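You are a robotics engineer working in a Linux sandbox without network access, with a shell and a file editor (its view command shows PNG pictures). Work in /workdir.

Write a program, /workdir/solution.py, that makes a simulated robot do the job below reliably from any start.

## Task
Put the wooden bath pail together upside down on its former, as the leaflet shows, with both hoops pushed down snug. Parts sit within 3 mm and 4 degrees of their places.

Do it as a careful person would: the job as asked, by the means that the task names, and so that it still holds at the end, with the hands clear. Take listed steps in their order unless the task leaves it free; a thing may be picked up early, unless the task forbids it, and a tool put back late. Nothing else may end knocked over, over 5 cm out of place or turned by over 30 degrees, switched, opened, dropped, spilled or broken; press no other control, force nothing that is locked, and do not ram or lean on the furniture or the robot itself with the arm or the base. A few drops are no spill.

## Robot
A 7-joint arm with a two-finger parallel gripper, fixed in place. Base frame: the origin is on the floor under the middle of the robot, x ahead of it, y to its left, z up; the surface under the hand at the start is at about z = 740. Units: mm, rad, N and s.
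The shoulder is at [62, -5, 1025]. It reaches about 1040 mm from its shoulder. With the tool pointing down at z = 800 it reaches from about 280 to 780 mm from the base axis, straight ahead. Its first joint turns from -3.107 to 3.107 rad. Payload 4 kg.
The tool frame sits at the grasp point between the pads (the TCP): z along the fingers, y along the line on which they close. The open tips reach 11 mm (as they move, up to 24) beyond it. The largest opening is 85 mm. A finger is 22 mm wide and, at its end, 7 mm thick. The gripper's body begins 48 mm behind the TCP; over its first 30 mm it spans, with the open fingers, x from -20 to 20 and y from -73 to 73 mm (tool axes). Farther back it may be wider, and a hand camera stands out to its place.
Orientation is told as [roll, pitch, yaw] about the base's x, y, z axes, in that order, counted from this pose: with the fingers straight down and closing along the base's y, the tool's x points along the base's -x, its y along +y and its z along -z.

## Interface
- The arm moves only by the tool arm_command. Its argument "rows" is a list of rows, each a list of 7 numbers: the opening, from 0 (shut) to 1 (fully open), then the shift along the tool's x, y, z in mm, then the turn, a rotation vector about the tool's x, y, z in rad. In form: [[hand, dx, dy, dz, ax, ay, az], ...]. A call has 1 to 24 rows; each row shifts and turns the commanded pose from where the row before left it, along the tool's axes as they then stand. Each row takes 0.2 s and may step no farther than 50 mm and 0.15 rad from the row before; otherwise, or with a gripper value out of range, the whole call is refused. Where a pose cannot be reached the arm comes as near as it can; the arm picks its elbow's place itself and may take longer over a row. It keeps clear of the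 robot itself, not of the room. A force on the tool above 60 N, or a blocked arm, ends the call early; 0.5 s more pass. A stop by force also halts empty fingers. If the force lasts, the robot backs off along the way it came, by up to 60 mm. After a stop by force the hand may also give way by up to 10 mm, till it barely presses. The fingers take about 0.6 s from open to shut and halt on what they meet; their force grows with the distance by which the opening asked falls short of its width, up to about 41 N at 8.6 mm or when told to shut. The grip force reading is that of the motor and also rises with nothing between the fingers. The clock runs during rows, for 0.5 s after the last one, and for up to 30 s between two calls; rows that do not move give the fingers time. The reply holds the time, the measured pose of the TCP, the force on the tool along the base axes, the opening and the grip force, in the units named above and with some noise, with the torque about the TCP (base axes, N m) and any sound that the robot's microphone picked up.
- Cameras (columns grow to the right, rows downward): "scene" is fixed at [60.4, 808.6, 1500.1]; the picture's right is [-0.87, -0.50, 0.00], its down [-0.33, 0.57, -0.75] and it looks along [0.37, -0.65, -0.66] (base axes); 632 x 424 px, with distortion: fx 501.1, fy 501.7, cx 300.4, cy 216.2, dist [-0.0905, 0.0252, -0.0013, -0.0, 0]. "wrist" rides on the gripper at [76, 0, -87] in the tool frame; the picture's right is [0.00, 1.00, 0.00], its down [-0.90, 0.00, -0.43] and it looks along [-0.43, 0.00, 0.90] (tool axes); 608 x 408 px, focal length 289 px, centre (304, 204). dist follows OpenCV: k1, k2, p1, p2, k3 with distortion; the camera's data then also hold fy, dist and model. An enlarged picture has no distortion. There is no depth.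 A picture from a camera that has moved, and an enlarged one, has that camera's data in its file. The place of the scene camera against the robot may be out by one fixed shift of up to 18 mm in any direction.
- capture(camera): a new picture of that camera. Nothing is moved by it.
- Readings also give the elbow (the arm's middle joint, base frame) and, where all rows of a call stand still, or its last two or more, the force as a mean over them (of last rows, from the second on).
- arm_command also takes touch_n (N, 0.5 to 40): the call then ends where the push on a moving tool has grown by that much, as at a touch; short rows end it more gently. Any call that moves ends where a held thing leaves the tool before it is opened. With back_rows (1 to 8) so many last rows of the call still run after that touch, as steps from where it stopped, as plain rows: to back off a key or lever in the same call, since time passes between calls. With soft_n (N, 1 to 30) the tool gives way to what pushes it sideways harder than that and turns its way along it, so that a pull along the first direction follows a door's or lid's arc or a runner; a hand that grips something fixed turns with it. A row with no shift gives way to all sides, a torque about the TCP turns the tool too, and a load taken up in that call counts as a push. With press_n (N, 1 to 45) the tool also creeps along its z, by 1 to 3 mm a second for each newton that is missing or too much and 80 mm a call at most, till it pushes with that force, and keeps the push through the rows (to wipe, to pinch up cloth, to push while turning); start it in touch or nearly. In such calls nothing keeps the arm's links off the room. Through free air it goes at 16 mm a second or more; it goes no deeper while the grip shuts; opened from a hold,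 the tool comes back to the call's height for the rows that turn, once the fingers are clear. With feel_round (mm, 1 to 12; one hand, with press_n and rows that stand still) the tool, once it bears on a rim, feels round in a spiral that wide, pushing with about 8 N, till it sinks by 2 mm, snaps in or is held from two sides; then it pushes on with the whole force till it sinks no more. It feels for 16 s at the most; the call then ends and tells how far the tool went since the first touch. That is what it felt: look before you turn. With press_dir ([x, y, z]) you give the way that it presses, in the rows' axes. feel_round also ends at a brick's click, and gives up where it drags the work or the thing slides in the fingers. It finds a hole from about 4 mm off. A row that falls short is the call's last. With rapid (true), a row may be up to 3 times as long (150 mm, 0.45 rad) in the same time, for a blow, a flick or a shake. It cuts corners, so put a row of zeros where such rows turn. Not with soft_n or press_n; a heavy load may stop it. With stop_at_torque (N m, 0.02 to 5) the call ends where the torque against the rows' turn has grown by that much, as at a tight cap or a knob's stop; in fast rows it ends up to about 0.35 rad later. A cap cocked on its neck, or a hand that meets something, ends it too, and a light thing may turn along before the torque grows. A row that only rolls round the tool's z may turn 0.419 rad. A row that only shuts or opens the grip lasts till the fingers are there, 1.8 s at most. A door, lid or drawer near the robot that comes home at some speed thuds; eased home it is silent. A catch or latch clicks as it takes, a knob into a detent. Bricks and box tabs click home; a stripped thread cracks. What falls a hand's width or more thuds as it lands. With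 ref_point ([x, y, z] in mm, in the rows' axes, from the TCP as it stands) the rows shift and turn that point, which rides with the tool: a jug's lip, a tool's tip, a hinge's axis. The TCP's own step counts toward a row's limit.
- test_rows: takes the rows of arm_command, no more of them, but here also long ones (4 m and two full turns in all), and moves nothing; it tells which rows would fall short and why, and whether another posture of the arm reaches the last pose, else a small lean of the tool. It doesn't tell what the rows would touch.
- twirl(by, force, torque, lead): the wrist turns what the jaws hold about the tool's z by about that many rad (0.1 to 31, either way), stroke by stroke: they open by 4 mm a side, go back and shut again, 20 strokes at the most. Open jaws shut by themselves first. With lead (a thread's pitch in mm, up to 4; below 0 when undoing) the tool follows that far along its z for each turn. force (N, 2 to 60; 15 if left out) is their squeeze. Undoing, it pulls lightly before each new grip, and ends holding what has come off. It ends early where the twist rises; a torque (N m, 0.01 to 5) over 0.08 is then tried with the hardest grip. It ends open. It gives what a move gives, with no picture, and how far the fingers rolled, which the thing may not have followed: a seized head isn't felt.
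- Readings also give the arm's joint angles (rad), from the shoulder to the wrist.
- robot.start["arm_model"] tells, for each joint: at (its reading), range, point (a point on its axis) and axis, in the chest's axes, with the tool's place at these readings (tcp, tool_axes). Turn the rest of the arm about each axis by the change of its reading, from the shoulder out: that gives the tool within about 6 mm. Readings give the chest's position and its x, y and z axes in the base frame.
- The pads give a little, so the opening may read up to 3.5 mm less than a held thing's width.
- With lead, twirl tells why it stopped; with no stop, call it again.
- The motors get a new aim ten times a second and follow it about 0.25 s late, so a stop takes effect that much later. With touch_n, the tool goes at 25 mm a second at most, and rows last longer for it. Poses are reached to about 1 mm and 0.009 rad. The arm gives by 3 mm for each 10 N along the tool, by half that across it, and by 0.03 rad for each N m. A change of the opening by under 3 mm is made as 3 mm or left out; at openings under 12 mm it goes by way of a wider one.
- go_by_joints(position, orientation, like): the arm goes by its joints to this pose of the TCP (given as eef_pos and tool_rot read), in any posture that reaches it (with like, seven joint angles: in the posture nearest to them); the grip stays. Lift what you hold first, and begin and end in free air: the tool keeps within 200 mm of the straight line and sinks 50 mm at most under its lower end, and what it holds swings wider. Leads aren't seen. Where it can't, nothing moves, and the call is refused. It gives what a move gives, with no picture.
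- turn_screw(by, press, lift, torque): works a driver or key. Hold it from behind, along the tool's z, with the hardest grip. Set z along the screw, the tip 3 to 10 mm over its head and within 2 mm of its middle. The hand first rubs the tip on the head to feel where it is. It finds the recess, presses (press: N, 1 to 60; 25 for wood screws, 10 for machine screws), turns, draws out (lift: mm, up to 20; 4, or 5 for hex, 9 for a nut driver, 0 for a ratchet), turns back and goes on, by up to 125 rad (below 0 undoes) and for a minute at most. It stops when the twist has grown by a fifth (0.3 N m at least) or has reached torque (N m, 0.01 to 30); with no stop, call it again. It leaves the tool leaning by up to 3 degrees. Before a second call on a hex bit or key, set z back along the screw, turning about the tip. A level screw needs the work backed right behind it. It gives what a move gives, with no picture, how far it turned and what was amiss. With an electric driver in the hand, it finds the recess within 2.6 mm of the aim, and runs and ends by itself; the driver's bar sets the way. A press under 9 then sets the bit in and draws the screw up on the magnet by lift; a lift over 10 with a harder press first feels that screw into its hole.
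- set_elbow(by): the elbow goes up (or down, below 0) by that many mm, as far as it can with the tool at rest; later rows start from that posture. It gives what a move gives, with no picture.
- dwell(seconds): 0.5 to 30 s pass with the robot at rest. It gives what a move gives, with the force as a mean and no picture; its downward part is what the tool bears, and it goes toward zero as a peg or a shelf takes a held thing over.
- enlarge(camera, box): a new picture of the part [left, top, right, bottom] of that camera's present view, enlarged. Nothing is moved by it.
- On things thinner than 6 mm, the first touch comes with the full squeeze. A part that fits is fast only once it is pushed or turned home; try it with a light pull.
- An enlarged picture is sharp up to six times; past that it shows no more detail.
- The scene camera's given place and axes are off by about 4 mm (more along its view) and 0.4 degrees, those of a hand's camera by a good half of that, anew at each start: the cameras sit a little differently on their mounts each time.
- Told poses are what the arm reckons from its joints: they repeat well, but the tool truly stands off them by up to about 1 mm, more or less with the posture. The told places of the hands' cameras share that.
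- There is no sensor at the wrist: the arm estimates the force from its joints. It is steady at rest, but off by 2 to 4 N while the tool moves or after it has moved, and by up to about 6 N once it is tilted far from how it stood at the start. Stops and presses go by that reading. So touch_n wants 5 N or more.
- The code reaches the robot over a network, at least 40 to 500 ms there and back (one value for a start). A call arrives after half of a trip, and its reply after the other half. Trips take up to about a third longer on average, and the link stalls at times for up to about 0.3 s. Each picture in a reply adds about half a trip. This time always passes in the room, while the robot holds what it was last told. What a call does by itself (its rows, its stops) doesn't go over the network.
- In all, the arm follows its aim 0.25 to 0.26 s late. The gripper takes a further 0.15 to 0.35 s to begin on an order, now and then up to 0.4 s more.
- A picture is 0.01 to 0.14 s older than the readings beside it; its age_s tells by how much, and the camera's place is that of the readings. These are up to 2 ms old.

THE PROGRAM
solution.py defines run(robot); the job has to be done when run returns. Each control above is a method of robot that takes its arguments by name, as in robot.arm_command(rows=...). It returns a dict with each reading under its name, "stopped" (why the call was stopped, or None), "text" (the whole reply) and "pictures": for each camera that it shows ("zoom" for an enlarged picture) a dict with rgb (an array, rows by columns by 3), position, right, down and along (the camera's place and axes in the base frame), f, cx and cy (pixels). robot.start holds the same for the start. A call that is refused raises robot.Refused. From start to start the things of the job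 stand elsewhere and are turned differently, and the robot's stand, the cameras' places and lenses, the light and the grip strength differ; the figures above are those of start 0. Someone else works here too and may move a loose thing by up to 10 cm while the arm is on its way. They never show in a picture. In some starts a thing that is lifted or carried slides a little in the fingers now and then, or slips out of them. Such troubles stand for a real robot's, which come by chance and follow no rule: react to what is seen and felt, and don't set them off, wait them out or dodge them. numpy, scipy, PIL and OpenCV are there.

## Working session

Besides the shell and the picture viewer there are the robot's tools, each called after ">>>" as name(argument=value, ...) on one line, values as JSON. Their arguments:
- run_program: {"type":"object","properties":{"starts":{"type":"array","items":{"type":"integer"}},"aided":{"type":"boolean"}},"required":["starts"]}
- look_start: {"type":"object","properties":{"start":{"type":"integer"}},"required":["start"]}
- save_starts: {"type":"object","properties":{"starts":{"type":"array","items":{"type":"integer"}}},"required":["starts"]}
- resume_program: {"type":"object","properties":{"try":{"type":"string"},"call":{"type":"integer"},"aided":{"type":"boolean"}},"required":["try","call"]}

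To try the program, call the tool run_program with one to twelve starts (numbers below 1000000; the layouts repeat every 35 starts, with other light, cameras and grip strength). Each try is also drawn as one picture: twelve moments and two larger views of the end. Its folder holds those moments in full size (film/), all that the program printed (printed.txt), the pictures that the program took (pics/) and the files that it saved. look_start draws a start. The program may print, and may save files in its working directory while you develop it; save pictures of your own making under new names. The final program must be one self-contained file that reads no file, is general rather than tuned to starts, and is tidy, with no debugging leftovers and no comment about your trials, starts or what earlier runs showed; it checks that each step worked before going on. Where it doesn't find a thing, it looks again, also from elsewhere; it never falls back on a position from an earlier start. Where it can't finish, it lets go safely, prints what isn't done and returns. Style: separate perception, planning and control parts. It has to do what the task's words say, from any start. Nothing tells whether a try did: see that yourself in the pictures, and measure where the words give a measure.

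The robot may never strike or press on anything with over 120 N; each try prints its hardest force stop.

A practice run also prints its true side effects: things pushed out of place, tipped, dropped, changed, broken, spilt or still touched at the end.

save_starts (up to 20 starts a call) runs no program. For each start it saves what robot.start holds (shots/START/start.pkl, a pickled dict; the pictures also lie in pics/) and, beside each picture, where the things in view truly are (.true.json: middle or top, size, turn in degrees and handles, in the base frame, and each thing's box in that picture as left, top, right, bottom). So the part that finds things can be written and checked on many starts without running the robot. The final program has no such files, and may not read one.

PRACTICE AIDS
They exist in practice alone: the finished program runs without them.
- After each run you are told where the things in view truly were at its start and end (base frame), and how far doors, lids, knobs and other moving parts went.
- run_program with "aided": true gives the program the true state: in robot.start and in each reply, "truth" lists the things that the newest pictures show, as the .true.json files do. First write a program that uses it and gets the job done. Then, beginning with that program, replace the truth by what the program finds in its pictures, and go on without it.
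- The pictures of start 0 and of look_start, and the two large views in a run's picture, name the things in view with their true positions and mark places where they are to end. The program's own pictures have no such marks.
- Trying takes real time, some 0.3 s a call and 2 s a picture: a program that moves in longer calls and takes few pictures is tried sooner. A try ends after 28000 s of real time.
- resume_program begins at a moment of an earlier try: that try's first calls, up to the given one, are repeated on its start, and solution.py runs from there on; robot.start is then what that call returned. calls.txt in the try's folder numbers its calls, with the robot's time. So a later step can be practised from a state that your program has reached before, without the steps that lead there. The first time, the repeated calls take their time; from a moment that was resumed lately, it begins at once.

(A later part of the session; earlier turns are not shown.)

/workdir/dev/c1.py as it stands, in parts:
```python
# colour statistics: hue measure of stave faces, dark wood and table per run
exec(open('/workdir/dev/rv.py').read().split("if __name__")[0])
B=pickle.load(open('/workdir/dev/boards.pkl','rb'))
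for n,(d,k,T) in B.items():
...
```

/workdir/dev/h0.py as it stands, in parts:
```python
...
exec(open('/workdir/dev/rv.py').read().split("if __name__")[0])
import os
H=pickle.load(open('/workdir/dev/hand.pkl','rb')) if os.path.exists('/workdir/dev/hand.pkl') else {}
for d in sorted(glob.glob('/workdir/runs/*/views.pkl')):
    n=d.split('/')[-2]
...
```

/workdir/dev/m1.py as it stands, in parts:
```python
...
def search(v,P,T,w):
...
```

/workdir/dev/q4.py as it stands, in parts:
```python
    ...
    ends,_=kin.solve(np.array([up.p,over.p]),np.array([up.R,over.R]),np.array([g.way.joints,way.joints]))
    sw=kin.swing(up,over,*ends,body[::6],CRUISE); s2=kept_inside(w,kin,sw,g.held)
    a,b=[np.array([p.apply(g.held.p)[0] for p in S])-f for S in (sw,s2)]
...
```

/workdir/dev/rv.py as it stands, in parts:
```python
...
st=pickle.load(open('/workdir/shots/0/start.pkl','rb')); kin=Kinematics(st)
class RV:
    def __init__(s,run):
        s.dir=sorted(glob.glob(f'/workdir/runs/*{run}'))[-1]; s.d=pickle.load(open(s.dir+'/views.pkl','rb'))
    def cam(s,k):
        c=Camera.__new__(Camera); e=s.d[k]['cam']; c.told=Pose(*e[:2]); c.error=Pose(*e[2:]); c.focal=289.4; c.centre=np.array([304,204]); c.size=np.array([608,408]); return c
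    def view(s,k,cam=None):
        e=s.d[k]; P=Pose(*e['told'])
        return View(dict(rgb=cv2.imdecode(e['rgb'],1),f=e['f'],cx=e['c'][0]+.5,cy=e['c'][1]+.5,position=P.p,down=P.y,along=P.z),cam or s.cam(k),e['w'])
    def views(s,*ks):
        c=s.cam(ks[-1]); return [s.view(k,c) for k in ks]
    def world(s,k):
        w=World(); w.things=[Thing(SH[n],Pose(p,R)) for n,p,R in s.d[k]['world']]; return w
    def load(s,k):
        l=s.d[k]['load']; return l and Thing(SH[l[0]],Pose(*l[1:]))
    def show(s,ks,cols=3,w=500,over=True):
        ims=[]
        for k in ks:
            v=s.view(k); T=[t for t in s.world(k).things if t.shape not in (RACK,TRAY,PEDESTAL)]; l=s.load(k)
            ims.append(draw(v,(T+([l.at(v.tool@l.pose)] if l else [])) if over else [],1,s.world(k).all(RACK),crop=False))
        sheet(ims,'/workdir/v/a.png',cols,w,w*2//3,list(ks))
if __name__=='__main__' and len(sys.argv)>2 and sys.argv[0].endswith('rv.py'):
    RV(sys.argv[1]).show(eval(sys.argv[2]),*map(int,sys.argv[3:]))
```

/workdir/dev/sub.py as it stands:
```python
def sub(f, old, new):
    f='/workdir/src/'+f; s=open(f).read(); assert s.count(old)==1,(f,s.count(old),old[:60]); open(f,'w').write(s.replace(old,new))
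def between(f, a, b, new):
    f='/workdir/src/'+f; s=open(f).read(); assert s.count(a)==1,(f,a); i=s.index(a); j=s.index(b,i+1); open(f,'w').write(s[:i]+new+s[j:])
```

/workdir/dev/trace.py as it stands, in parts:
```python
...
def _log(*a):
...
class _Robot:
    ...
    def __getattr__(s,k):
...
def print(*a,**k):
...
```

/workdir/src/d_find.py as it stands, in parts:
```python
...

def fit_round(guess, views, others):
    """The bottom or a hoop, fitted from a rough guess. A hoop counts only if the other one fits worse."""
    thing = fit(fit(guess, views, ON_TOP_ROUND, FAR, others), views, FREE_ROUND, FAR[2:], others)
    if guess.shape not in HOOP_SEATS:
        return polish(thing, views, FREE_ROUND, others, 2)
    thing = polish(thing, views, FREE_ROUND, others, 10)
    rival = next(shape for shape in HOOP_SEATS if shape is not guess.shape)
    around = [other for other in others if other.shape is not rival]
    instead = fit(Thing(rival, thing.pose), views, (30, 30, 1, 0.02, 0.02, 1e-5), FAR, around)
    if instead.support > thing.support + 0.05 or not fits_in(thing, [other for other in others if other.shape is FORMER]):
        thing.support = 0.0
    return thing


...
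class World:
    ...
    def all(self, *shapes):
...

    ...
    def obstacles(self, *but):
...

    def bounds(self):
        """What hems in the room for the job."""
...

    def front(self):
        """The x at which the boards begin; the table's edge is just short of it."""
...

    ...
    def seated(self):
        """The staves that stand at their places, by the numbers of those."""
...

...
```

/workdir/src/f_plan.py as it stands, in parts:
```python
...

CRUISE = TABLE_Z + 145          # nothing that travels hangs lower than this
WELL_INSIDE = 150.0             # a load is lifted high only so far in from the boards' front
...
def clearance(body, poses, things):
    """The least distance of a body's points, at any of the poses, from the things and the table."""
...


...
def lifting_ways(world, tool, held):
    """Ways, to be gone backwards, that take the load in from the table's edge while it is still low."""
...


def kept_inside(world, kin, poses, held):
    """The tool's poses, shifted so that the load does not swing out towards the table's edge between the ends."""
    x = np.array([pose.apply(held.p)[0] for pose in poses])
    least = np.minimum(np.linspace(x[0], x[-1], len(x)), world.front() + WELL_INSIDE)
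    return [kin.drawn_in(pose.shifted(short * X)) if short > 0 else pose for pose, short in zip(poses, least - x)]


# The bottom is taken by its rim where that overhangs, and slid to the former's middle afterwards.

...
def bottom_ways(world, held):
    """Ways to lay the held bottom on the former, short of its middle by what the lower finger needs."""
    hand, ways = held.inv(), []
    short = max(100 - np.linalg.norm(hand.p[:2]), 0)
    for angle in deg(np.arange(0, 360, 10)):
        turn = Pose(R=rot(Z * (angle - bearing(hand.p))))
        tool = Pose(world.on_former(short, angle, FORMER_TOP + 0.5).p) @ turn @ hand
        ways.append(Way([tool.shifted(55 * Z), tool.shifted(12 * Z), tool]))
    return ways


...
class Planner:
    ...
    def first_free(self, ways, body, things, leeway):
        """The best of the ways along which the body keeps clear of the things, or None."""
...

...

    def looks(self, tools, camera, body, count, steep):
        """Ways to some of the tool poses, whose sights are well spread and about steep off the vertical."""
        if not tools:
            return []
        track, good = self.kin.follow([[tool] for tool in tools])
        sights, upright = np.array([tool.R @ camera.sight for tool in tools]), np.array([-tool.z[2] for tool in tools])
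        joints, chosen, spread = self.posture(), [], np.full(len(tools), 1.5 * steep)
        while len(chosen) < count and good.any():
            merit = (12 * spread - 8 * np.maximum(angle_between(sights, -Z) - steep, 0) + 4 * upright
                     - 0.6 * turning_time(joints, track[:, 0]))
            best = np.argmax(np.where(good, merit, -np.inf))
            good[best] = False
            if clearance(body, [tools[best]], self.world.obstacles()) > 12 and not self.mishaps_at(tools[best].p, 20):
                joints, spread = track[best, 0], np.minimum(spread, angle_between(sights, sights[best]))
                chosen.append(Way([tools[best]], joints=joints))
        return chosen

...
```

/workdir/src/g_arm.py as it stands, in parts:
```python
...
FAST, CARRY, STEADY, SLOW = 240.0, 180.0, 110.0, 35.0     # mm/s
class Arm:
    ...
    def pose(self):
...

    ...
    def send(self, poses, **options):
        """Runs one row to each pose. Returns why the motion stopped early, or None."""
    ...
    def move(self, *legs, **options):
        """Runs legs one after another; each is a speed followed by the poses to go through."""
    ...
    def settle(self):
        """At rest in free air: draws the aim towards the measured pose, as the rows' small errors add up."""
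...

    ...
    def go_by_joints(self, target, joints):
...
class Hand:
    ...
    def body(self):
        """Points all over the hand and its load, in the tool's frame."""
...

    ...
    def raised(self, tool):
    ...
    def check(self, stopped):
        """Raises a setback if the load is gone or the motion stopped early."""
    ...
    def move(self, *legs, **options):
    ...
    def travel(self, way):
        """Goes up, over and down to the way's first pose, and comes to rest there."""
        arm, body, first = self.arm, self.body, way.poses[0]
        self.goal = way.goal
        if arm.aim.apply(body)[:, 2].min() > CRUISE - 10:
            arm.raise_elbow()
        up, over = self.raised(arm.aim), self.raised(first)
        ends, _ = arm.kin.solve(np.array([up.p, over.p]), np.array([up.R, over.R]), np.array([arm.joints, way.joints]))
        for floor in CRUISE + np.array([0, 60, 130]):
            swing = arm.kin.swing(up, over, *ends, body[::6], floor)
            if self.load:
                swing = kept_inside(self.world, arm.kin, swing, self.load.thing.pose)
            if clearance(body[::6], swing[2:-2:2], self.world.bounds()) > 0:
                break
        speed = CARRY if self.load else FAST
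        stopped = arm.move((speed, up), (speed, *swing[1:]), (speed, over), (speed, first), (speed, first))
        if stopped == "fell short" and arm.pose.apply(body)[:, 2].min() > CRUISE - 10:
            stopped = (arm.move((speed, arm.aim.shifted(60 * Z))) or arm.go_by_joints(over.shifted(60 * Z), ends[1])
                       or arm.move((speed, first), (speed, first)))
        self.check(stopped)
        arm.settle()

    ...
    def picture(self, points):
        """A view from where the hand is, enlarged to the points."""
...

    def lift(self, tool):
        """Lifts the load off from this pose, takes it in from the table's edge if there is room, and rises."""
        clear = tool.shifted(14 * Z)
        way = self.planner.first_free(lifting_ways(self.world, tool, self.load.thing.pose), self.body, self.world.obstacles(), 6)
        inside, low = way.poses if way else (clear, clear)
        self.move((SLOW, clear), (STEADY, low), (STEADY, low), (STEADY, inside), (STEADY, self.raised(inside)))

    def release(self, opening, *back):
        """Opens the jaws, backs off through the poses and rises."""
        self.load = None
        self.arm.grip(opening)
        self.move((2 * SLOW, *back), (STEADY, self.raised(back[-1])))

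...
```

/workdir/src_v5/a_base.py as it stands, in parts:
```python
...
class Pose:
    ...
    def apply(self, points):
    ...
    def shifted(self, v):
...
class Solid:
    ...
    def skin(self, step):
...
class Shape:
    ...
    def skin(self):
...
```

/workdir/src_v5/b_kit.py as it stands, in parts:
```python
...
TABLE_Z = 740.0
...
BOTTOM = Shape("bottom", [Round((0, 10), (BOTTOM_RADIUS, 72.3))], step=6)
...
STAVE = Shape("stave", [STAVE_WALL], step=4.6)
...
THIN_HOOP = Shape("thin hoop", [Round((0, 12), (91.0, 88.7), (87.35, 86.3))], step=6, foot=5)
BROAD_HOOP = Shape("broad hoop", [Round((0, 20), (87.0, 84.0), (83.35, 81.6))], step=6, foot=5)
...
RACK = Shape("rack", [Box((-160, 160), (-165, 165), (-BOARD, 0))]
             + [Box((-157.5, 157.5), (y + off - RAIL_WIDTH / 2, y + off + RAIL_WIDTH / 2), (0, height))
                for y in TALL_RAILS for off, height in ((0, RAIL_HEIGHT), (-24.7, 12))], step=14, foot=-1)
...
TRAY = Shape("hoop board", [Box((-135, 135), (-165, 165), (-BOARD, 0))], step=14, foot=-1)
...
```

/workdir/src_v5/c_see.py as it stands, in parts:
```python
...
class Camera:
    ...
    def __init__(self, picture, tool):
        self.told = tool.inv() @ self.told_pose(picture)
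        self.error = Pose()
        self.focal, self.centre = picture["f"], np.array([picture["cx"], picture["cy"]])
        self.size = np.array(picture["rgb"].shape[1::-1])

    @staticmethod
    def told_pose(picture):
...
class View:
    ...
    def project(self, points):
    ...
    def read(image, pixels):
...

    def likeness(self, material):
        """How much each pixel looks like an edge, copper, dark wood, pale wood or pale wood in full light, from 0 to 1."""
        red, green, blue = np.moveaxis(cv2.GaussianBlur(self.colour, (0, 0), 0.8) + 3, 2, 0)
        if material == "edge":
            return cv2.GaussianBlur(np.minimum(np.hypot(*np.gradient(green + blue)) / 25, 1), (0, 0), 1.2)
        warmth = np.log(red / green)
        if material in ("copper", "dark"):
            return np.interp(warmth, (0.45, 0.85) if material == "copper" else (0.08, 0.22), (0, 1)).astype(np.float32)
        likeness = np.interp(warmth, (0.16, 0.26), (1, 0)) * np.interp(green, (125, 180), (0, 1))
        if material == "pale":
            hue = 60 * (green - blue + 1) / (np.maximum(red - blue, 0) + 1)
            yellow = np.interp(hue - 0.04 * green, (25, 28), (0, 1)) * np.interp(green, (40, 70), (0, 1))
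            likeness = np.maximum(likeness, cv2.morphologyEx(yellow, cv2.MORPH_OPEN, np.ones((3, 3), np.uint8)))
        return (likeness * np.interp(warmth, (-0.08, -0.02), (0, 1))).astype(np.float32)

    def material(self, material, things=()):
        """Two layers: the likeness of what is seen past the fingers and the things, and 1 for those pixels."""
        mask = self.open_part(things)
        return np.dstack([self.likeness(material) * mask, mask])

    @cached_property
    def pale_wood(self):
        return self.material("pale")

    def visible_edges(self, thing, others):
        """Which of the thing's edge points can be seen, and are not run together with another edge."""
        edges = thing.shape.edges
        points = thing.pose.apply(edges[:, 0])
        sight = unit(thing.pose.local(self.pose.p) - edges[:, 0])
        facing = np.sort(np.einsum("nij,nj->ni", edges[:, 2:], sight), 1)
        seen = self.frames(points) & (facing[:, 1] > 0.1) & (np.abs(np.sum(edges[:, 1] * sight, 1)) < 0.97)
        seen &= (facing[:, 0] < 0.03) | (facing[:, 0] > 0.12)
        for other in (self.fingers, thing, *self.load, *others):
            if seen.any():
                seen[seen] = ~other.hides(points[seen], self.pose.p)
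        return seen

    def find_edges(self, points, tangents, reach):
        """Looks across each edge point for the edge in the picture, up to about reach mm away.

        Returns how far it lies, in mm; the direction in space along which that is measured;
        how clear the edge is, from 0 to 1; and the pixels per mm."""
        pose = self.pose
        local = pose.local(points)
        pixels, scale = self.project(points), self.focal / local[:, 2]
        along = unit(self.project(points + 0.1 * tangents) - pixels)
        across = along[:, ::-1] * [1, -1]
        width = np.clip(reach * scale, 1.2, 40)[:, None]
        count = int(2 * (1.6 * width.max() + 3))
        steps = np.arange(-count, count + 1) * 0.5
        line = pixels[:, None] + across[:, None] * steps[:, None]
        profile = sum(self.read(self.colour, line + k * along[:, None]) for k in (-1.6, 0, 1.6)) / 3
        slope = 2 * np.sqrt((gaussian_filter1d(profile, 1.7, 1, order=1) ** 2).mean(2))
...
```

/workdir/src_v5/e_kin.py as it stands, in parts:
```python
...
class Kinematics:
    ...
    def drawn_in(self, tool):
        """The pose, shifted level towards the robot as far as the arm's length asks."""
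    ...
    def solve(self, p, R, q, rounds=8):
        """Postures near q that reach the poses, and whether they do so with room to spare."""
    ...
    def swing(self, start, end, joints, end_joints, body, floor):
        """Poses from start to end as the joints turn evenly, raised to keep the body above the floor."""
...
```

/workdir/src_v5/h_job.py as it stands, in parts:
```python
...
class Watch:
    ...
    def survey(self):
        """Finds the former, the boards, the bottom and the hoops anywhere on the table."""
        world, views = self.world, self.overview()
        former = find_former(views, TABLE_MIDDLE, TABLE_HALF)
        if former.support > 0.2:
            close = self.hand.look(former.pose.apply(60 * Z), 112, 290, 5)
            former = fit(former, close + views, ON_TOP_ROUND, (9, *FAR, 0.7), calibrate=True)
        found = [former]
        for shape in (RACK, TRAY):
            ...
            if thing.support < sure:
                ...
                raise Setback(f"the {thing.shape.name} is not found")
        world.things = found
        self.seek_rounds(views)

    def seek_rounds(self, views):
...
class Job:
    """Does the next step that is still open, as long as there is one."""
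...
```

```bash
cd /workdir && cat > /tmp/e9.py <<'E'
exec(open('/workdir/dev/sub.py').read())
sub('c_see.py','''        self.size = np.array(picture["rgb"].shape[1::-1])
''','''        self.size = np.array(picture["rgb"].shape[1::-1])
        self.board_hue = None       # as this camera shows it in this light; pale wood is yellower
''')
between('c_see.py','    def likeness(self','    def material(','''    @cached_property
    def channels(self):
        return np.moveaxis(cv2.GaussianBlur(self.colour, (0, 0), 0.8) + 3, 2, 0)

    @property
    def hue(self):
        """Of each reddish pixel, in degrees, less what comes of its brightness."""
        red, green, blue = self.channels
        return 60 * (green - blue + 1) / (np.maximum(red - blue, 0) + 1) - 0.04 * green

    def likeness(self, material):
        """From 0 to 1, how much each pixel looks like an edge, copper, dark wood, pale wood or lit pale wood."""
        red, green, blue = self.channels
        if material == "edge":
            return cv2.GaussianBlur(np.minimum(np.hypot(*np.gradient(green + blue)) / 25, 1), (0, 0), 1.2)
        warmth = np.log(red / green)
        if material in ("copper", "dark"):
            return np.interp(warmth, (0.45, 0.85) if material == "copper" else (0.08, 0.22), (0, 1)).astype(np.float32)
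        likeness = np.interp(warmth, (0.16, 0.26), (1, 0)) * np.interp(green, (125, 180), (0, 1))
        if material == "pale":
            yellow = np.interp(self.hue - self.camera.board_hue, (1.7, 4.5), (0, 1)) * np.interp(green, (40, 70), (0, 1))
            likeness = np.maximum(likeness, cv2.morphologyEx(yellow, cv2.MORPH_OPEN, np.ones((3, 3), np.uint8)))
        return (likeness * np.interp(warmth, (-0.08, -0.02), (0, 1))).astype(np.float32)

''')
sub('d_find.py','''def fit_round(''','''def hue_of(boards, views):
    """The middling hue of the boards' wood."""
    points = np.vstack([board.pose.apply(board.shape.solids[0].skin(14)) for board in boards])[None]
    layers = [view.read(np.dstack([view.hue, view.material("dark")]), view.project(points))[0] for view in views]
    hue, dark, _ = np.vstack(layers).T
    return np.median(hue[dark >= 0.9 * dark.max()])


def fit_round(''')
sub('h_job.py','''        world.things = found
''','''        world.things = found
        self.hand.camera.board_hue = hue_of(world.all(RACK, TRAY), views)
''')
E
python3 /tmp/e9.py; python3 - <<'E'
s=open('/workdir/dev/rv.py').read()
s=s.replace("c.size=np.array([608,408]); return c","c.size=np.array([608,408]); c.board_hue=HUES.get(getattr(s,'dir','').split('start')[-1],23.3); return c").replace("class RV:","import os\nHUES=pickle.load(open('/workdir/dev/hues.pkl','rb')) if os.path.exists('/workdir/dev/hues.pkl') else {}\nclass RV:")
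open('/workdir/dev/rv.py','w').write(s)
exec(s.split("if __name__")[0])
B=pickle.load(open('/workdir/dev/boards.pkl','rb')); H={}
for n,(d,k,T) in B.items():
    r=RV.__new__(RV); r.d=d; w=r.world(k+4); c=r.cam(k); V=[r.view(i,c) for i in range(4)]; H[n.split('start')[1]]=float(hue_of(w.all(RACK,TRAY),V))
print({k:round(v,1) for k,v in H.items()}); pickle.dump(H,open('/workdir/dev/hues.pkl','wb'))
E
```

```text
{'12': 20.4, '14': 20.8, '34': 23.9, '106': 21.6, '107': 21.3, '109': 21.2, '111': 20.3, '113': 21.2, '117': 24.2, '119': 23.5, '122': 23.3, '129': 21.3, '135': 22.8, '136': 22.7, '139': 21.1, '143': 25.7, '145': 21.6, '149': 23.2, '150': 22.9, '160': 21.5, '161': 23.5, '165': 21.0, '169': 21.1, '17': 25.1, '30': 20.9}
```

```bash
cd /workdir && python3 - <<'E'
exec(open('/workdir/dev/sub.py').read())
sub('c_see.py','(1.7, 4.5)','(2.5, 5.3)')
import glob,re,collections
T=collections.Counter(); S=collections.Counter(); seen=set(); per=[]
for f in sorted(glob.glob('/workdir/runs/*/trace.txt')):
    k=None; n=0; drop=False
    for l in open(f):
        m=re.search(r'  take .* w([\d.]+)',l)
        if m: w=float(m[1]); k='bottom' if w==10 else 'face' if 8<w<10 else 'edge' if w>30 else 'hoop'; T[k]+=1; drop=False; seen|={f.split('start')[1].split('/')[0]}
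        if 'DROP' in l: drop=True
        if 'SETBACK' in l and 'slipped' in l and not drop: S[k]+=1; n+=1
    per.append(n)
print(T,S,len(seen),collections.Counter(per))
E
```

```text
Counter({'face': 719, 'edge': 354, 'hoop': 120, 'bottom': 69}) Counter({'face': 25, 'edge': 24, None: 22, 'hoop': 3}) 50 Counter({0: 49, 1: 16, 2: 8, 4: 5, 3: 4, 5: 2})
```

```bash
cd /workdir && cat > /tmp/e10.py <<'E'
exec(open('/workdir/dev/sub.py').read())
between('f_plan.py','def kept_inside(','# The bottom is taken by its rim','')
sub('f_plan.py','''    def looks(self''','''    def transit(self, start, way, body, load):
        """Poses from above the start to above the way's first pose, and the posture there. A load does not
        swing out towards the table's edge on them, and the bottom goes low where there is room."""
        kin, world = self.kin, self.world
        for floor in CRUISE + np.array([-85, -60] * bool(load and load.shape is BOTTOM) + [0, 60, 130]):
            up, over = (kin.raised(pose, body, min(floor, CRUISE)) for pose in (start, way.poses[0]))
            ends, _ = kin.solve(np.array([up.p, over.p]), np.array([up.R, over.R]), [self.posture(), way.joints])
            poses = kin.swing(up, over, *ends, body[::6], floor)
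            if load:
                x = np.array([pose.apply(load.pose.p)[0] for pose in poses])
                short = np.minimum(np.linspace(x[0], x[-1], len(x)), world.front() + WELL_INSIDE) - x
                poses = [kin.drawn_in(pose.shifted(gap * X)) if gap > 0 else pose for pose, gap in zip(poses, short)]
            if clearance(body[::6], poses[2:-2:2], world.obstacles() if floor < CRUISE else world.bounds()) > 8:
                break
        return [up, *poses[1:], over], ends[1]

    def looks(self''')
sub('f_plan.py','CRUISE = TABLE_Z + 145          # nothing that travels hangs lower than this','CRUISE = TABLE_Z + 145          # what hangs no lower than this passes over all the parts')
sub('f_plan.py','tool.shifted(55 * Z), tool.shifted(12 * Z), tool]))','tool.shifted(25 * Z), tool.shifted(12 * Z), tool]))')
between('g_arm.py','        up, over = self.raised(arm.aim)','        self.check(stopped)\n        arm.settle()','''        (up, *swing, over), joints = self.planner.transit(arm.aim, way, body, self.load and self.load.thing)
        speed = CARRY if self.load else FAST
        stopped = arm.move((speed, up), (speed, *swing), (speed, over), (speed, first), (speed, first))
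        if stopped == "fell short" and arm.pose.apply(body)[:, 2].min() > CRUISE - 10:
            stopped = (arm.move((speed, arm.aim.shifted(60 * Z))) or arm.go_by_joints(over.shifted(60 * Z), joints)
                       or arm.move((speed, first), (speed, first)))
''')
between('g_arm.py','    def lift(self','    def release(','''    def lift(self, tool):
        """Lifts the load off from this pose. A stave or hoop is taken in from the table's edge before it rises."""
        clear, load = tool.shifted(14 * Z), self.load.thing
        if load.shape is BOTTOM:
            return self.move((SLOW, clear))
        way = self.planner.first_free(lifting_ways(self.world, tool, load.pose), self.body, self.world.obstacles(), 6)
        inside, low = way.poses if way else (clear, clear)
        self.move((SLOW, clear), (STEADY, low), (STEADY, low), (STEADY, inside), (STEADY, self.raised(inside)))

''')
E
python3 /tmp/e10.py; cat > dev/drops.py <<'E'

# ---- development only: let go of loads on purpose, to practise the recoveries
_CH={STAVE:0.0,THIN_HOOP:0.0,BROAD_HOOP:0.0,BOTTOM:1.0}; _SALT=2; _CAP=215; _ROWS={BOTTOM:(3,16)}; _MOST={BOTTOM:1}
_D=dict(load=None,rows=None,rng=None,n={})
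def _cmd(s,rows,**kw):
    h=_J[0].hand; send=_Robot.__getattr__(s,'arm_command')
    if _D['rng'] is None: _D['rng']=np.random.default_rng([_SALT,int(abs(s.start['pictures']['wrist']['rgb'][::7,::7].sum()))])
    if h.load is not _D['load']:
        sh=h.load and h.load.thing.shape
        _D['load']=h.load; _D['rows']=int(_D['rng'].uniform(*_ROWS.get(sh,(2,30)))) if h.load and _D['rng'].random()<_CH[sh] and _D['n'].get(sh,0)<_MOST.get(sh,99) else None
    if _D['rows'] is None or not h.load or kw: return send(rows=rows,**kw)
    k=_D['rows']
    if k>=len(rows): _D['rows']-=len(rows); return send(rows=rows)
    sh=h.load.thing.shape; _D['n'][sh]=_D['n'].get(sh,0)+1
    o=min((h.load.width+(40 if sh is BOTTOM else 9))/85,1)
    r=rows[:k]+[[o,*x[1:]] for x in (rows[k:k+3]*(sh is not BOTTOM)+[[0]*7]*3)[:3]]
    if sh is BOTTOM: r+=[[o,0,0,-30,0,0,0]]
    if len(r)>24: send(rows=r[:20]); r=r[20:]
    r=dict(send(rows=r)); r['stopped']='the held thing left the tool'; _log('  DROP',sh.name,r['eef_pos'],round(h.world.front())); _D['rows']=None
    return r
_Robot.arm_command=_cmd
_ns=Job.next_step
Job.next_step=lambda j:('time',None) if j.arm.reading['t']>_CAP or (_CH[BOTTOM]==1 and j.world.things and j.world.seated()) else _ns(j)
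E
./build.sh dev/trace.py dev/drops.py; sed -i 's/s2=kept_inside(w,kin,sw,g.held)/s2=P.transit(start,way,body,Thing(STAVE,g.held))[0][:-1]/' dev/q4.py; python3 dev/q4.py 1
```

```text
21 [462. -14.] - 36/36/237 -> 36 shift 0 bad 0 0 step 0.03 0.03 end 0.11
20 [457.  42.] - 1/-26/91 -> 1 shift 52 bad 0 0 step 0.06 0.06 end 0.00
9 [505. 439.] L 181/92/92 -> 92 shift 0 bad 1 1 step 0.08 0.08 end 0.34
26 [433. 172.] L 148/117/117 -> 117 shift 14 bad 0 5 step 0.07 0.07 end 0.41
5 [602. 251.] L 212/65/84 -> 84 shift 85 bad 0 0 step 0.07 0.07 end 0.16
21 [ 452. -108.] L 150/52/109 -> 109 shift 85 bad 0 0 step 0.08 0.08 end 0.11
```

```bash
cd /workdir && ls && cat build.sh && cat dev/drops.py && wc -l src/*.py solution.py
```

```text
build.sh
dev
montage.py
old
pics
runs
shots
solution.py
src
src_v1
src_v2
src_v3
src_v4
src_v5
start0
trace.txt
v
#!/bin/bash
cd /workdir; cat src/*.py "$@" > solution.py

# ---- development only: let go of loads on purpose, to practise the recoveries
_CH={STAVE:0.0,THIN_HOOP:0.0,BROAD_HOOP:0.0,BOTTOM:1.0}; _SALT=2; _CAP=215; _ROWS={BOTTOM:(3,16)}; _MOST={BOTTOM:1}
_D=dict(load=None,rows=None,rng=None,n={})
def _cmd(s,rows,**kw):
    h=_J[0].hand; send=_Robot.__getattr__(s,'arm_command')
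    if _D['rng'] is None: _D['rng']=np.random.default_rng([_SALT,int(abs(s.start['pictures']['wrist']['rgb'][::7,::7].sum()))])
    if h.load is not _D['load']:
        sh=h.load and h.load.thing.shape
        _D['load']=h.load; _D['rows']=int(_D['rng'].uniform(*_ROWS.get(sh,(2,30)))) if h.load and _D['rng'].random()<_CH[sh] and _D['n'].get(sh,0)<_MOST.get(sh,99) else None
    if _D['rows'] is None or not h.load or kw: return send(rows=rows,**kw)
    k=_D['rows']
    if k>=len(rows): _D['rows']-=len(rows); return send(rows=rows)
    sh=h.load.thing.shape; _D['n'][sh]=_D['n'].get(sh,0)+1
    o=min((h.load.width+(40 if sh is BOTTOM else 9))/85,1)
    r=rows[:k]+[[o,*x[1:]] for x in (rows[k:k+3]*(sh is not BOTTOM)+[[0]*7]*3)[:3]]
    if sh is BOTTOM: r+=[[o,0,0,-30,0,0,0]]
    if len(r)>24: send(rows=r[:20]); r=r[20:]
    r=dict(send(rows=r)); r['stopped']='the held thing left the tool'; _log('  DROP',sh.name,r['eef_pos'],round(h.world.front())); _D['rows']=None
    return r
_Robot.arm_command=_cmd
_ns=Job.next_step
Job.next_step=lambda j:('time',None) if j.arm.reading['t']>_CAP or (_CH[BOTTOM]==1 and j.world.things and j.world.seated()) else _ns(j)
   250 src/a_base.py
    78 src/b_kit.py
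   205 src/c_see.py
   403 src/d_find.py
   107 src/e_kin.py
   421 src/f_plan.py
   256 src/g_arm.py
   474 src/h_job.py
  2278 solution.py
  4472 total
```

```bash
cd /workdir && cat src/h_job.py
```

```text
# =============================================================================================
# The job: keeping track of the things
# =============================================================================================

TABLE_MIDDLE, TABLE_HALF = np.array([580.0, 80.0]), np.array([280.0, 560.0])    # where things are sought


def need(plan, what):
    if plan is None:
        raise Setback(f"there is no way to {what}")
    return plan


class Watch:
    """Takes pictures, and keeps the world up to date with what they show."""

    def __init__(self, hand, world):
        self.hand, self.world = hand, world
        self.overviews = 0
        self.searches = 0       # for staves, one after another
        self.unfound = 0        # how many staves the last search left missing
        self.fresh = []         # the staves that have just been seen from close by
        self.doubts = []        # places where staves may no longer be as believed
        self.surprised = False  # whether something was not where it was believed to be, since the boards were checked

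    missing = property(lambda self: STAVES - len(self.world.all(STAVE)))

    def doubt(self, place):
        self.doubts = [other for other in self.doubts if np.hypot(*(other - place)[:2]) > 60] + [place]

    def overview(self):
        """Views of the whole table, from other places each time."""
        aside = 70 * heading(2.4 * self.overviews) * (self.overviews > 0)
        self.overviews += 1
        spots = sorted([(560, 320, 750), (560, -170, 750)], key=lambda spot: abs(spot[1] - self.hand.arm.pose.p[1]))
        return [view for spot in spots for view in self.hand.look(spot + aside, 330, 480, 2, deg(16))]

    def survey(self):
        """Finds the former, the boards, the bottom and the hoops anywhere on the table."""
        world, views = self.world, self.overview()
        former = find_former(views, TABLE_MIDDLE, TABLE_HALF)
        if former.support > 0.2:
            close = self.hand.look(former.pose.apply(60 * Z), 112, 290, 5)
            former = fit(former, close + views, ON_TOP_ROUND, (9, *FAR, 0.7), calibrate=True)
        found = [former]
        for shape in (RACK, TRAY):
            found.append(find_board(shape, views, TABLE_MIDDLE, TABLE_HALF, found))
        for thing, sure in zip(found, (SURE_FORMER, SURE_BOARD, SURE_BOARD)):
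            if thing.support < sure:
                self.hand.camera.error = Pose()
                raise Setback(f"the {thing.shape.name} is not found")
        world.things = found
        self.hand.camera.board_hue = hue_of(world.all(RACK, TRAY), views)
        self.seek_rounds(views)

    def seek_rounds(self, views):
        """Finds those of the bottom and the hoops that are not on the former, from views of the whole table."""
        world = self.world
        placed = [thing.shape for thing in world.things if world.radius(thing) < 60]
        shapes = [shape for shape in (BOTTOM, *HOOP_SEATS) if shape not in placed]
        for shape, thing in [(shape, self.seek_round(shape, views, TABLE_MIDDLE, TABLE_HALF)) for shape in shapes]:
            if thing is None or thing.support < SURE_ROUND:
                self.locate(shape)

    def check_boards(self):
        """Notes it if the former or a board has been moved; what was on a board is then sought anew."""
        self.surprised = False
        world, views = self.world, self.overview()
        self.check_former(views)
        boards = world.all(RACK, TRAY)
        for board in boards:
            others = [thing for thing in world.all(FORMER, RACK, TRAY) if thing is not board]
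            world.put(find_board_again(board, views, others, far=True))
        if any(world.one(board.shape).pose.gap(board.pose)[0] > 4 for board in boards):
            world.forget(*world.loose())
            self.seek_rounds(views)

    def check_former(self, views):
        """Notes where the former stands, and seeks it if the views do not show it where it was."""
        world, former = self.world, self.world.one(FORMER)
        whole = len(world.seated()) == STAVES
        guess = Thing(PAIL if whole else FORMER, former.pose)
        others = world.but(former, *(world.all(STAVE) if whole else ()))
        seen = fit(guess, views, (1.5, 1.5, *ON_TOP_ROUND[2:]), FAR[2:], others)
        if seen.support < SURE_FORMER or seen.pose.gap(former.pose)[0] > 3:
            views = self.hand.look(former.pose.apply(40 * Z), 210, 380, 3)
            seen = best_of([fit(guess, views, ON_TOP_ROUND, FAR, others), find_former(views, former.pose.p[:2], 130)])
            if seen.support < SURE_FORMER:
                raise Setback("the former is not found")
        shift = world.off_centre(seen)
        world.shift_former(shift)
        if np.linalg.norm(shift) > 3 and world.in_groove() and not world.hooped():
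            self.doubt(seen.pose.p)
            raise Setback("the former has been moved with staves on it")

    def seek_round(self, shape, views, middle, half):
        """Notes the bottom or a hoop if the views show it."""
        world = self.world
        world.forget(world.one(shape))
        thing = find_round(shape, views, middle, half, world.things)
        return world.put(thing) if thing.support > 0.3 else None

    def inspect(self, shape):
        """The bottom or a hoop, seen from close by where it was believed to be or near there; or None."""
        world = self.world
        for _ in range(2):
            thing = world.one(shape)
            if thing:
                views = self.hand.look(thing.pose.p + 10 * Z, 115, 290, 3)
                seen = fit_round(thing, views, world.but(thing))
                if seen.support > SURE_ROUND:
                    return world.put(seen)
                self.surprised = True
                self.seek_round(shape, views, thing.pose.p[:2], 110)
        world.forget(world.one(shape))
        return None

    def areas(self):
        """Yields views of the whole table, then of its parts from closer by, each with that part's middle and half size."""
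        yield self.overview(), TABLE_MIDDLE, TABLE_HALF
        for thing in self.world.all(FORMER, RACK, TRAY):
            yield self.hand.look(thing.pose.p, 230, 400, 3, deg(24)), thing.pose.p[:2], 200

    def locate(self, shape):
        """The bottom or a hoop, seen from close by; it is sought farther off if it is not where it was."""
        areas = self.areas()
        while not (thing := self.inspect(shape)):
            self.seek_round(shape, *need(next(areas, None), f"find the {shape.name}"))
        return thing

    def gauge(self, *shapes):
        """Measures from the side how these hoops sit on the pail."""
        world = self.world
        views = self.hand.look(world.on_former(0, 0, 50).p, 100, 270, 3, deg(50), (0.85, 1))
        self.check_former(views)
        for shape in shapes:
            hoop = find_on_pail(shape, views, world.one(FORMER))
            if hoop.support < SURE_ROUND:
                self.locate(shape)
                raise Setback(f"the {shape.name} is not round the staves")
            world.put(hoop)
        return views

    def review(self, middle, radius, count=3, guesses=()):
        """Checks the staves about a place against new views, and looks for those that are missing."""
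        world = self.world
        views = self.hand.look((*middle[:2], 775), radius + 50, 230 + radius, count, deg(24))

        def near(thing, more=0):
            return np.linalg.norm((thing.pose.p - middle)[:2]) < radius + more

        rack = world.one(RACK)
        if near(rack, 160):
            world.put(find_board_again(rack, views, world.but(rack)))
        for stave in filter(near, world.all(STAVE)):
            world.forget(stave)
            seen = find_again(stave, views, world.things)
            if seen:
                world.put(seen)
            else:
                self.surprised = True
        if self.missing and near(world.one(FORMER), STAVE_RADIUS):
            guesses = [*guesses, *filter(near, guess_on_former(views, world))]
        if self.missing:
            world.things += find_staves(views, middle[:2], radius, self.missing, world.obstacles(), guesses)
        world.align()
        self.fresh = list(filter(near, world.all(STAVE))) if radius < 100 else []

    def search_staves(self):
        """Looks for missing staves: on the rack, then all over the table, then at its parts from closer by."""
        world, rack = self.world, self.world.one(RACK)
        self.searches += 1
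        if self.missing > 2:
            self.review(rack.pose.apply((-20, -50, 0)), 200, 4, [Thing(STAVE, rack.pose @ place) for place in RACK_PLACES])
        if self.missing:
            views = self.overview()
            for guess in find_staves(views, TABLE_MIDDLE, TABLE_HALF, self.missing, world.obstacles(), (), LIKELY_STAVE):
                if self.missing:
                    self.review(guess.pose.p, 65, 3, [guess])
        spots = [TABLE_MIDDLE + TABLE_HALF * [x, y] for x in (-0.5, 0.3) for y in (-0.4, 0, 0.4, 0.8)]
        for spot in [world.one(FORMER).pose.p[:2], *sorted(spots, key=lambda spot: np.linalg.norm(spot - rack.pose.p[:2]))]:
            if self.missing:
                self.review(np.r_[spot, TABLE_Z], 150, 4)
        self.unfound = self.missing

    def confirm(self, thing):
        """From the hand's place over the thing: by how much it lies off where it was believed to be."""
        view = self.hand.picture(thing.pose.apply(thing.shape.skin))
        slack = (2, 2, 0.3, 0.02, 0.02, 0.04) if thing.shape is STAVE else (1, 1, 0.2, 0.003, 0.003, 1e-5)
        seen = fit(thing, [view], slack, FAR[2:], self.world.but(thing))
        distance, turn = seen.pose.gap(thing.pose)
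        if seen.support < 0.35 or distance > 3.5 or turn > deg(5):
            raise Setback(f"the {thing.shape.name} is not where it was")
        return seen.pose @ thing.pose.inv()

    def check_load(self, over_former):
        """Sees how the held thing sits in the fingers, and where the former is if the hand is over that."""
        hand, held = self.hand, self.hand.held
        view = hand.picture(held.pose.apply(held.shape.skin))
        seen = find_in_hand(held, view, self.world.things)
        if seen.support < SURE_HELD[held.shape]:
            raise Setback(f"the {held.shape.name} is not seen in the fingers")
        hand.load.thing = seen.at(view.tool.inv() @ seen.pose)
        if over_former:
            view = hand.picture(self.world.one(FORMER).pose.apply(FORMER.skin))
            view.load = [seen]
            self.check_former([view])

    def check_seat(self, stave):
        """From the hand's place over a stave that was just put in the groove, and from a step to the side:
        whether it stands at its place."""
        world, hand = self.world, self.hand
        views = [hand.picture(stave.pose.apply(STAVE.skin))]
        aside = hand.arm.aim.shifted(75 * stave.pose.x)
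        if not hand.planner.reachable([Way([aside, aside])]):
            aside = hand.arm.aim.shifted(-60 * stave.pose.x)
        hand.move((FAST, aside), (FAST, aside))
        views.append(hand.picture(stave.pose.apply(STAVE.skin)))
        others = world.but(stave)
        stave = world.put(judged(fit(stave, views, (3, 3, 3, 0.06, 0.06, 0.06), FAR[2:], others), views, others), stave)
        return stave.support > 0.6 and stave in world.seated().values()


# =============================================================================================
# The job: its steps and their order
# =============================================================================================

MOST_STEPS, MOST_SETBACKS, MOST_SEARCHES = 160, 30, 3


class Job:
    """Does the next step that is still open, as long as there is one."""

    def __init__(self, robot):
        self.world = World()
        self.hand = Hand(robot, self.world)
        self.arm, self.planner, self.watch = self.hand.arm, self.hand.planner, Watch(self.hand, self.world)
        self.ring_seen = False      # whether all the staves have been looked over on the former
        self.pushes = dict.fromkeys(HOOP_SEATS, 0)

    def pick(self, thing, grip):
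        self.arm.opening = grip.opening
        self.hand.travel(grip.way)
        self.hand.take(thing, grip, self.watch.confirm(thing))

    def carry(self, plan, early=3.5):
        """Brings the load along the way that plan() gives, after a look at it from the way's first pose."""
        hand = self.hand
        for _ in range(3):
            way = plan()
            hand.travel(way)
            self.watch.check_load(self.world.radius(hand.held) < 100)
            way = plan()
            if way.poses[0].gap(self.arm.aim)[0] < 25:
                break
        hand.travel(way)
        hand.descend(way, early)
        return way

    def take_round(self, shape):
        world, thing = self.world, self.watch.locate(shape)
        if self.watch.surprised or (self.on_top(thing) if shape is BOTTOM else world.round_staves(thing)):
            return
        if shape is BOTTOM:
            world.put(Thing(PEDESTAL, Pose(thing.pose.p)))
        grips = bottom_grips(world, thing) if shape is BOTTOM else hoop_grips(thing)
        self.pick(thing, need(next(self.planner.free_grips(grips, world.obstacles(thing)), None), f"take the {shape.name}"))

    # The bottom

    def on_top(self, bottom):
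        return abs(self.world.height(bottom) - FORMER_TOP) < 4 and self.world.radius(bottom) < 70

    def lay_bottom(self):
        world, hand = self.world, self.hand
        way = self.carry(lambda: need(self.planner.first_free(bottom_ways(world, hand.load.thing.pose), hand_points(22),
                                                              world.obstacles(), 0.3), "lay the bottom down"))
        world.put(hand.held)
        hand.release(22, self.arm.aim.shifted(-35 * way.goal.z))
        self.watch.locate(BOTTOM)

    def centre_bottom(self):
        world, hand = self.world, self.hand
        bottom = world.one(BOTTOM)
        way = need(self.planner.first_free(centring_ways(world, bottom), hand_points(40), world.obstacles(bottom), 1.0),
                   "centre the bottom")
        self.arm.opening = 40
        hand.travel(way)
        self.watch.confirm(bottom)
        hand.descend(way)
        back = way.goal.towards(way.poses[1], 0.6)
        hand.move((SLOW, back), (STEADY, hand.raised(back)))
        world.put(bottom.at(bottom.pose.shifted(-world.off_centre(bottom))))
        self.watch.locate(BOTTOM)

    # The staves

    def move_stave(self):
        """Picks up the handiest stave, or drags one that cannot be gripped where it lies."""
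        choice = self.planner.next_stave()
        if choice is None:
            self.world.forget(*self.world.loose())
        stave, plan = need(choice, "take a stave")
        if stave.pose.z[2] < 0.995 and stave not in self.watch.fresh:
            self.watch.review(stave.pose.p, 65)
            return
        self.watch.fresh, self.watch.searches, self.ring_seen = [], 0, False
        if isinstance(plan, Grip):
            self.pick(stave, plan)
        else:
            self.drag(stave, plan)

    def drag(self, stave, way):
        arm, hand = self.arm, self.hand
        _, near, touch, end = way.poses
        self.planner.drags.append((stave.pose.p, end.p - touch.p))
        arm.opening = 12
        hand.travel(way)
        self.watch.confirm(stave)
        hand.move((STEADY, near))
        hand.ease_to(touch.shifted(-1.5 * Z))
        arm.move((SLOW, arm.aim.shifted(end.p - touch.p)), press_n=8, press_dir=(-Z @ touch.R).tolist())
        arm.aim = arm.pose
        hand.move((STEADY, hand.raised(arm.aim)))
        self.world.put(stave.at(stave.pose.shifted(end.p - touch.p)), stave)
        self.watch.review(end.p, 85)

    def set_stave_down(self):
        world, hand, load = self.world, self.hand, self.hand.load
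        way = self.carry(lambda: need(self.planner.setting_down(load.thing.pose, load.grip.opening, not self.watch.doubts),
                                      "set the stave down"), 8)
        placed = hand.held
        if world.radius(placed) > 90:
            world.put(placed)
            hand.release(load.grip.opening, way.goal.shifted(-45 * way.goal.z))
            self.watch.review(placed.pose.p, 50)
            return
        if self.arm.pose.p[2] > way.goal.p[2] + 2.2:
            self.watch.check_load(False)
            placed = hand.held
            if world.height(placed) > 52:
                raise Setback("the stave has not gone down into the groove")
        placed = world.put(placed.at(placed.pose.shifted(Z * (50 - world.height(placed)))))
        hand.release(15, way.goal.shifted(-24 * way.goal.z))
        self.arm.opening = 45
        hand.move((STEADY, way.goal.shifted(75 * Z)), (STEADY, way.goal.shifted(75 * Z)))
        if not self.watch.check_seat(placed):
            self.planner.mishaps.append(way.goal)
            self.watch.review(placed.pose.p, 65)

    def search_staves(self):
        self.watch.search_staves()
        if self.watch.missing and not self.world.loose():
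            raise Setback("a stave is not found")

    def look_ring_over(self):
        self.watch.review(self.world.one(FORMER).pose.p, 100, 4)
        self.ring_seen = True

    # The hoops

    def lay_hoop(self):
        world, hand, load = self.world, self.hand, self.hand.load
        shape = load.thing.shape
        self.carry(lambda: need(self.planner.first_free(hoop_ways(world, load.thing.pose), hand_points(14),
                                                        world.obstacles(*world.all(STAVE)), 0.3), f"lay the {shape.name} on"))
        world.put(Thing(shape, world.on_former(0, 0, HOOP_SEATS[shape])))
        hand.release(14, self.arm.aim.shifted(20 * Z))
        self.pushes[shape] = 0

    def push_hoop(self, shape):
        """Pushes the hoop down at three places, the highest first; harder each time that it is needed."""
        world, hand = self.world, self.hand
        if not self.pushes[shape]:
            self.watch.gauge(shape)
        hoop = world.one(shape)
        self.pushes[shape] += 1
        top = min(world.height(hoop), HOOP_SEATS[shape]) + shape.bounds[1][2] - self.pushes[shape]
        others = world.obstacles(hoop, *world.all(STAVE))
        self.arm.opening = 0
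        for angle in bearing(hoop.pose.z) + deg([180, 60, 300]):
            way = need(self.planner.first_free(pushing_ways(world, hoop, angle, top), hand_points(0), others, 0.3),
                       f"push the {shape.name} down")
            hand.travel(way)
            hand.descend(Way(way.poses[:-1]))
            hand.ease_to(way.goal, min(8 + 6 * self.pushes[shape], 30))
            hand.move((2 * SLOW, way.poses[1]), (STEADY, way.poses[0]))
        self.watch.gauge(*(shape for shape, pushes in self.pushes.items() if pushes))
        if not self.snug(shape):
            raise Setback(f"the {shape.name} is not down yet")

    def snug(self, shape):
        hoop = self.world.one(shape)
        return (self.pushes[shape] and self.world.height(hoop) < HOOP_SEATS[shape] + 1.5
                and angle_between(hoop.pose.z, Z) < deg(2))

    # Deciding

    def next_step(self):
        """What is still to do, and the action that goes towards it if there is one; None once the pail is done."""
        world, watch, load = self.world, self.watch, self.hand.load
        if not world.things:
            return "finding the parts", watch.survey
        if load and load.setbacks > 2:
            return f"the {load.thing.shape.name}", self.put_back
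        if load:
            shape = load.thing.shape
            return f"the {shape.name}", {BOTTOM: self.lay_bottom, STAVE: self.set_stave_down}.get(shape, self.lay_hoop)
        if watch.surprised:
            return "finding the parts", watch.check_boards
        if watch.doubts:
            return "the staves", lambda: watch.review(watch.doubts.pop(), 130)
        watch.unfound = min(watch.unfound, watch.missing)
        if watch.missing > watch.unfound or watch.missing and not world.loose():
            return "the staves", self.search_staves if watch.searches < MOST_SEARCHES else None
        bottom = world.one(BOTTOM)
        if bottom is None or not self.on_top(bottom):
            return "the bottom", lambda: self.take_round(BOTTOM)
        if world.radius(bottom) > 1.2 and not world.seated():
            return "the bottom", self.centre_bottom
        if world.loose():
            return "the staves", self.move_stave
        if not self.ring_seen:
            return "the staves", self.look_ring_over
        for shape in HOOP_SEATS:
            hoop = world.one(shape)
            if hoop is None or not world.round_staves(hoop):
                return f"the {shape.name}", lambda: self.take_round(shape)
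            if not self.snug(shape):
                return f"the {shape.name}", lambda: self.push_hoop(shape)
        return None

    def put_back(self):
        self.watch.doubt(self.hand.load.origin.p)
        self.hand.put_back()

    def recover(self):
        """Backs off to free air after a setback, and notes that things may have moved about there."""
        arm, hand = self.arm, self.hand
        self.planner.mishaps.append(hand.goal)
        if hand.load:
            hand.load.setbacks += 1
        if self.world.things and not self.ring_seen and (not hand.load or hand.load.thing.shape is STAVE):
            self.watch.doubt(arm.aim.p)
        self.watch.surprised = bool(self.world.things)
        self.ring_seen = self.ring_seen and (self.world.hooped() or bool(hand.load))
        back = arm.aim if hand.load else arm.aim.shifted(-20 * arm.aim.z)
        arm.move((2 * SLOW, back), (STEADY, hand.raised(back)))
        arm.untwist()

    def run(self):
        setbacks = 0
        self.arm.untwist()
        for _ in range(MOST_STEPS):
            step = self.next_step()
            if step is None or step[1] is None or setbacks == MOST_SETBACKS:
                break
            try:
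                step[1]()
            except Setback as setback:
                print(f"Setback with {step[0]}: {setback}")
                setbacks += 1
                self.recover()
        if self.hand.load:
            with suppress(Setback):
                self.hand.put_back()
        self.arm.move((STEADY, self.hand.raised(self.arm.aim).shifted(40 * Z)))
        print("The pail is together." if step is None else f"Not done: {step[0]} and what comes after.")


def run(robot):
    Job(robot).run()
```

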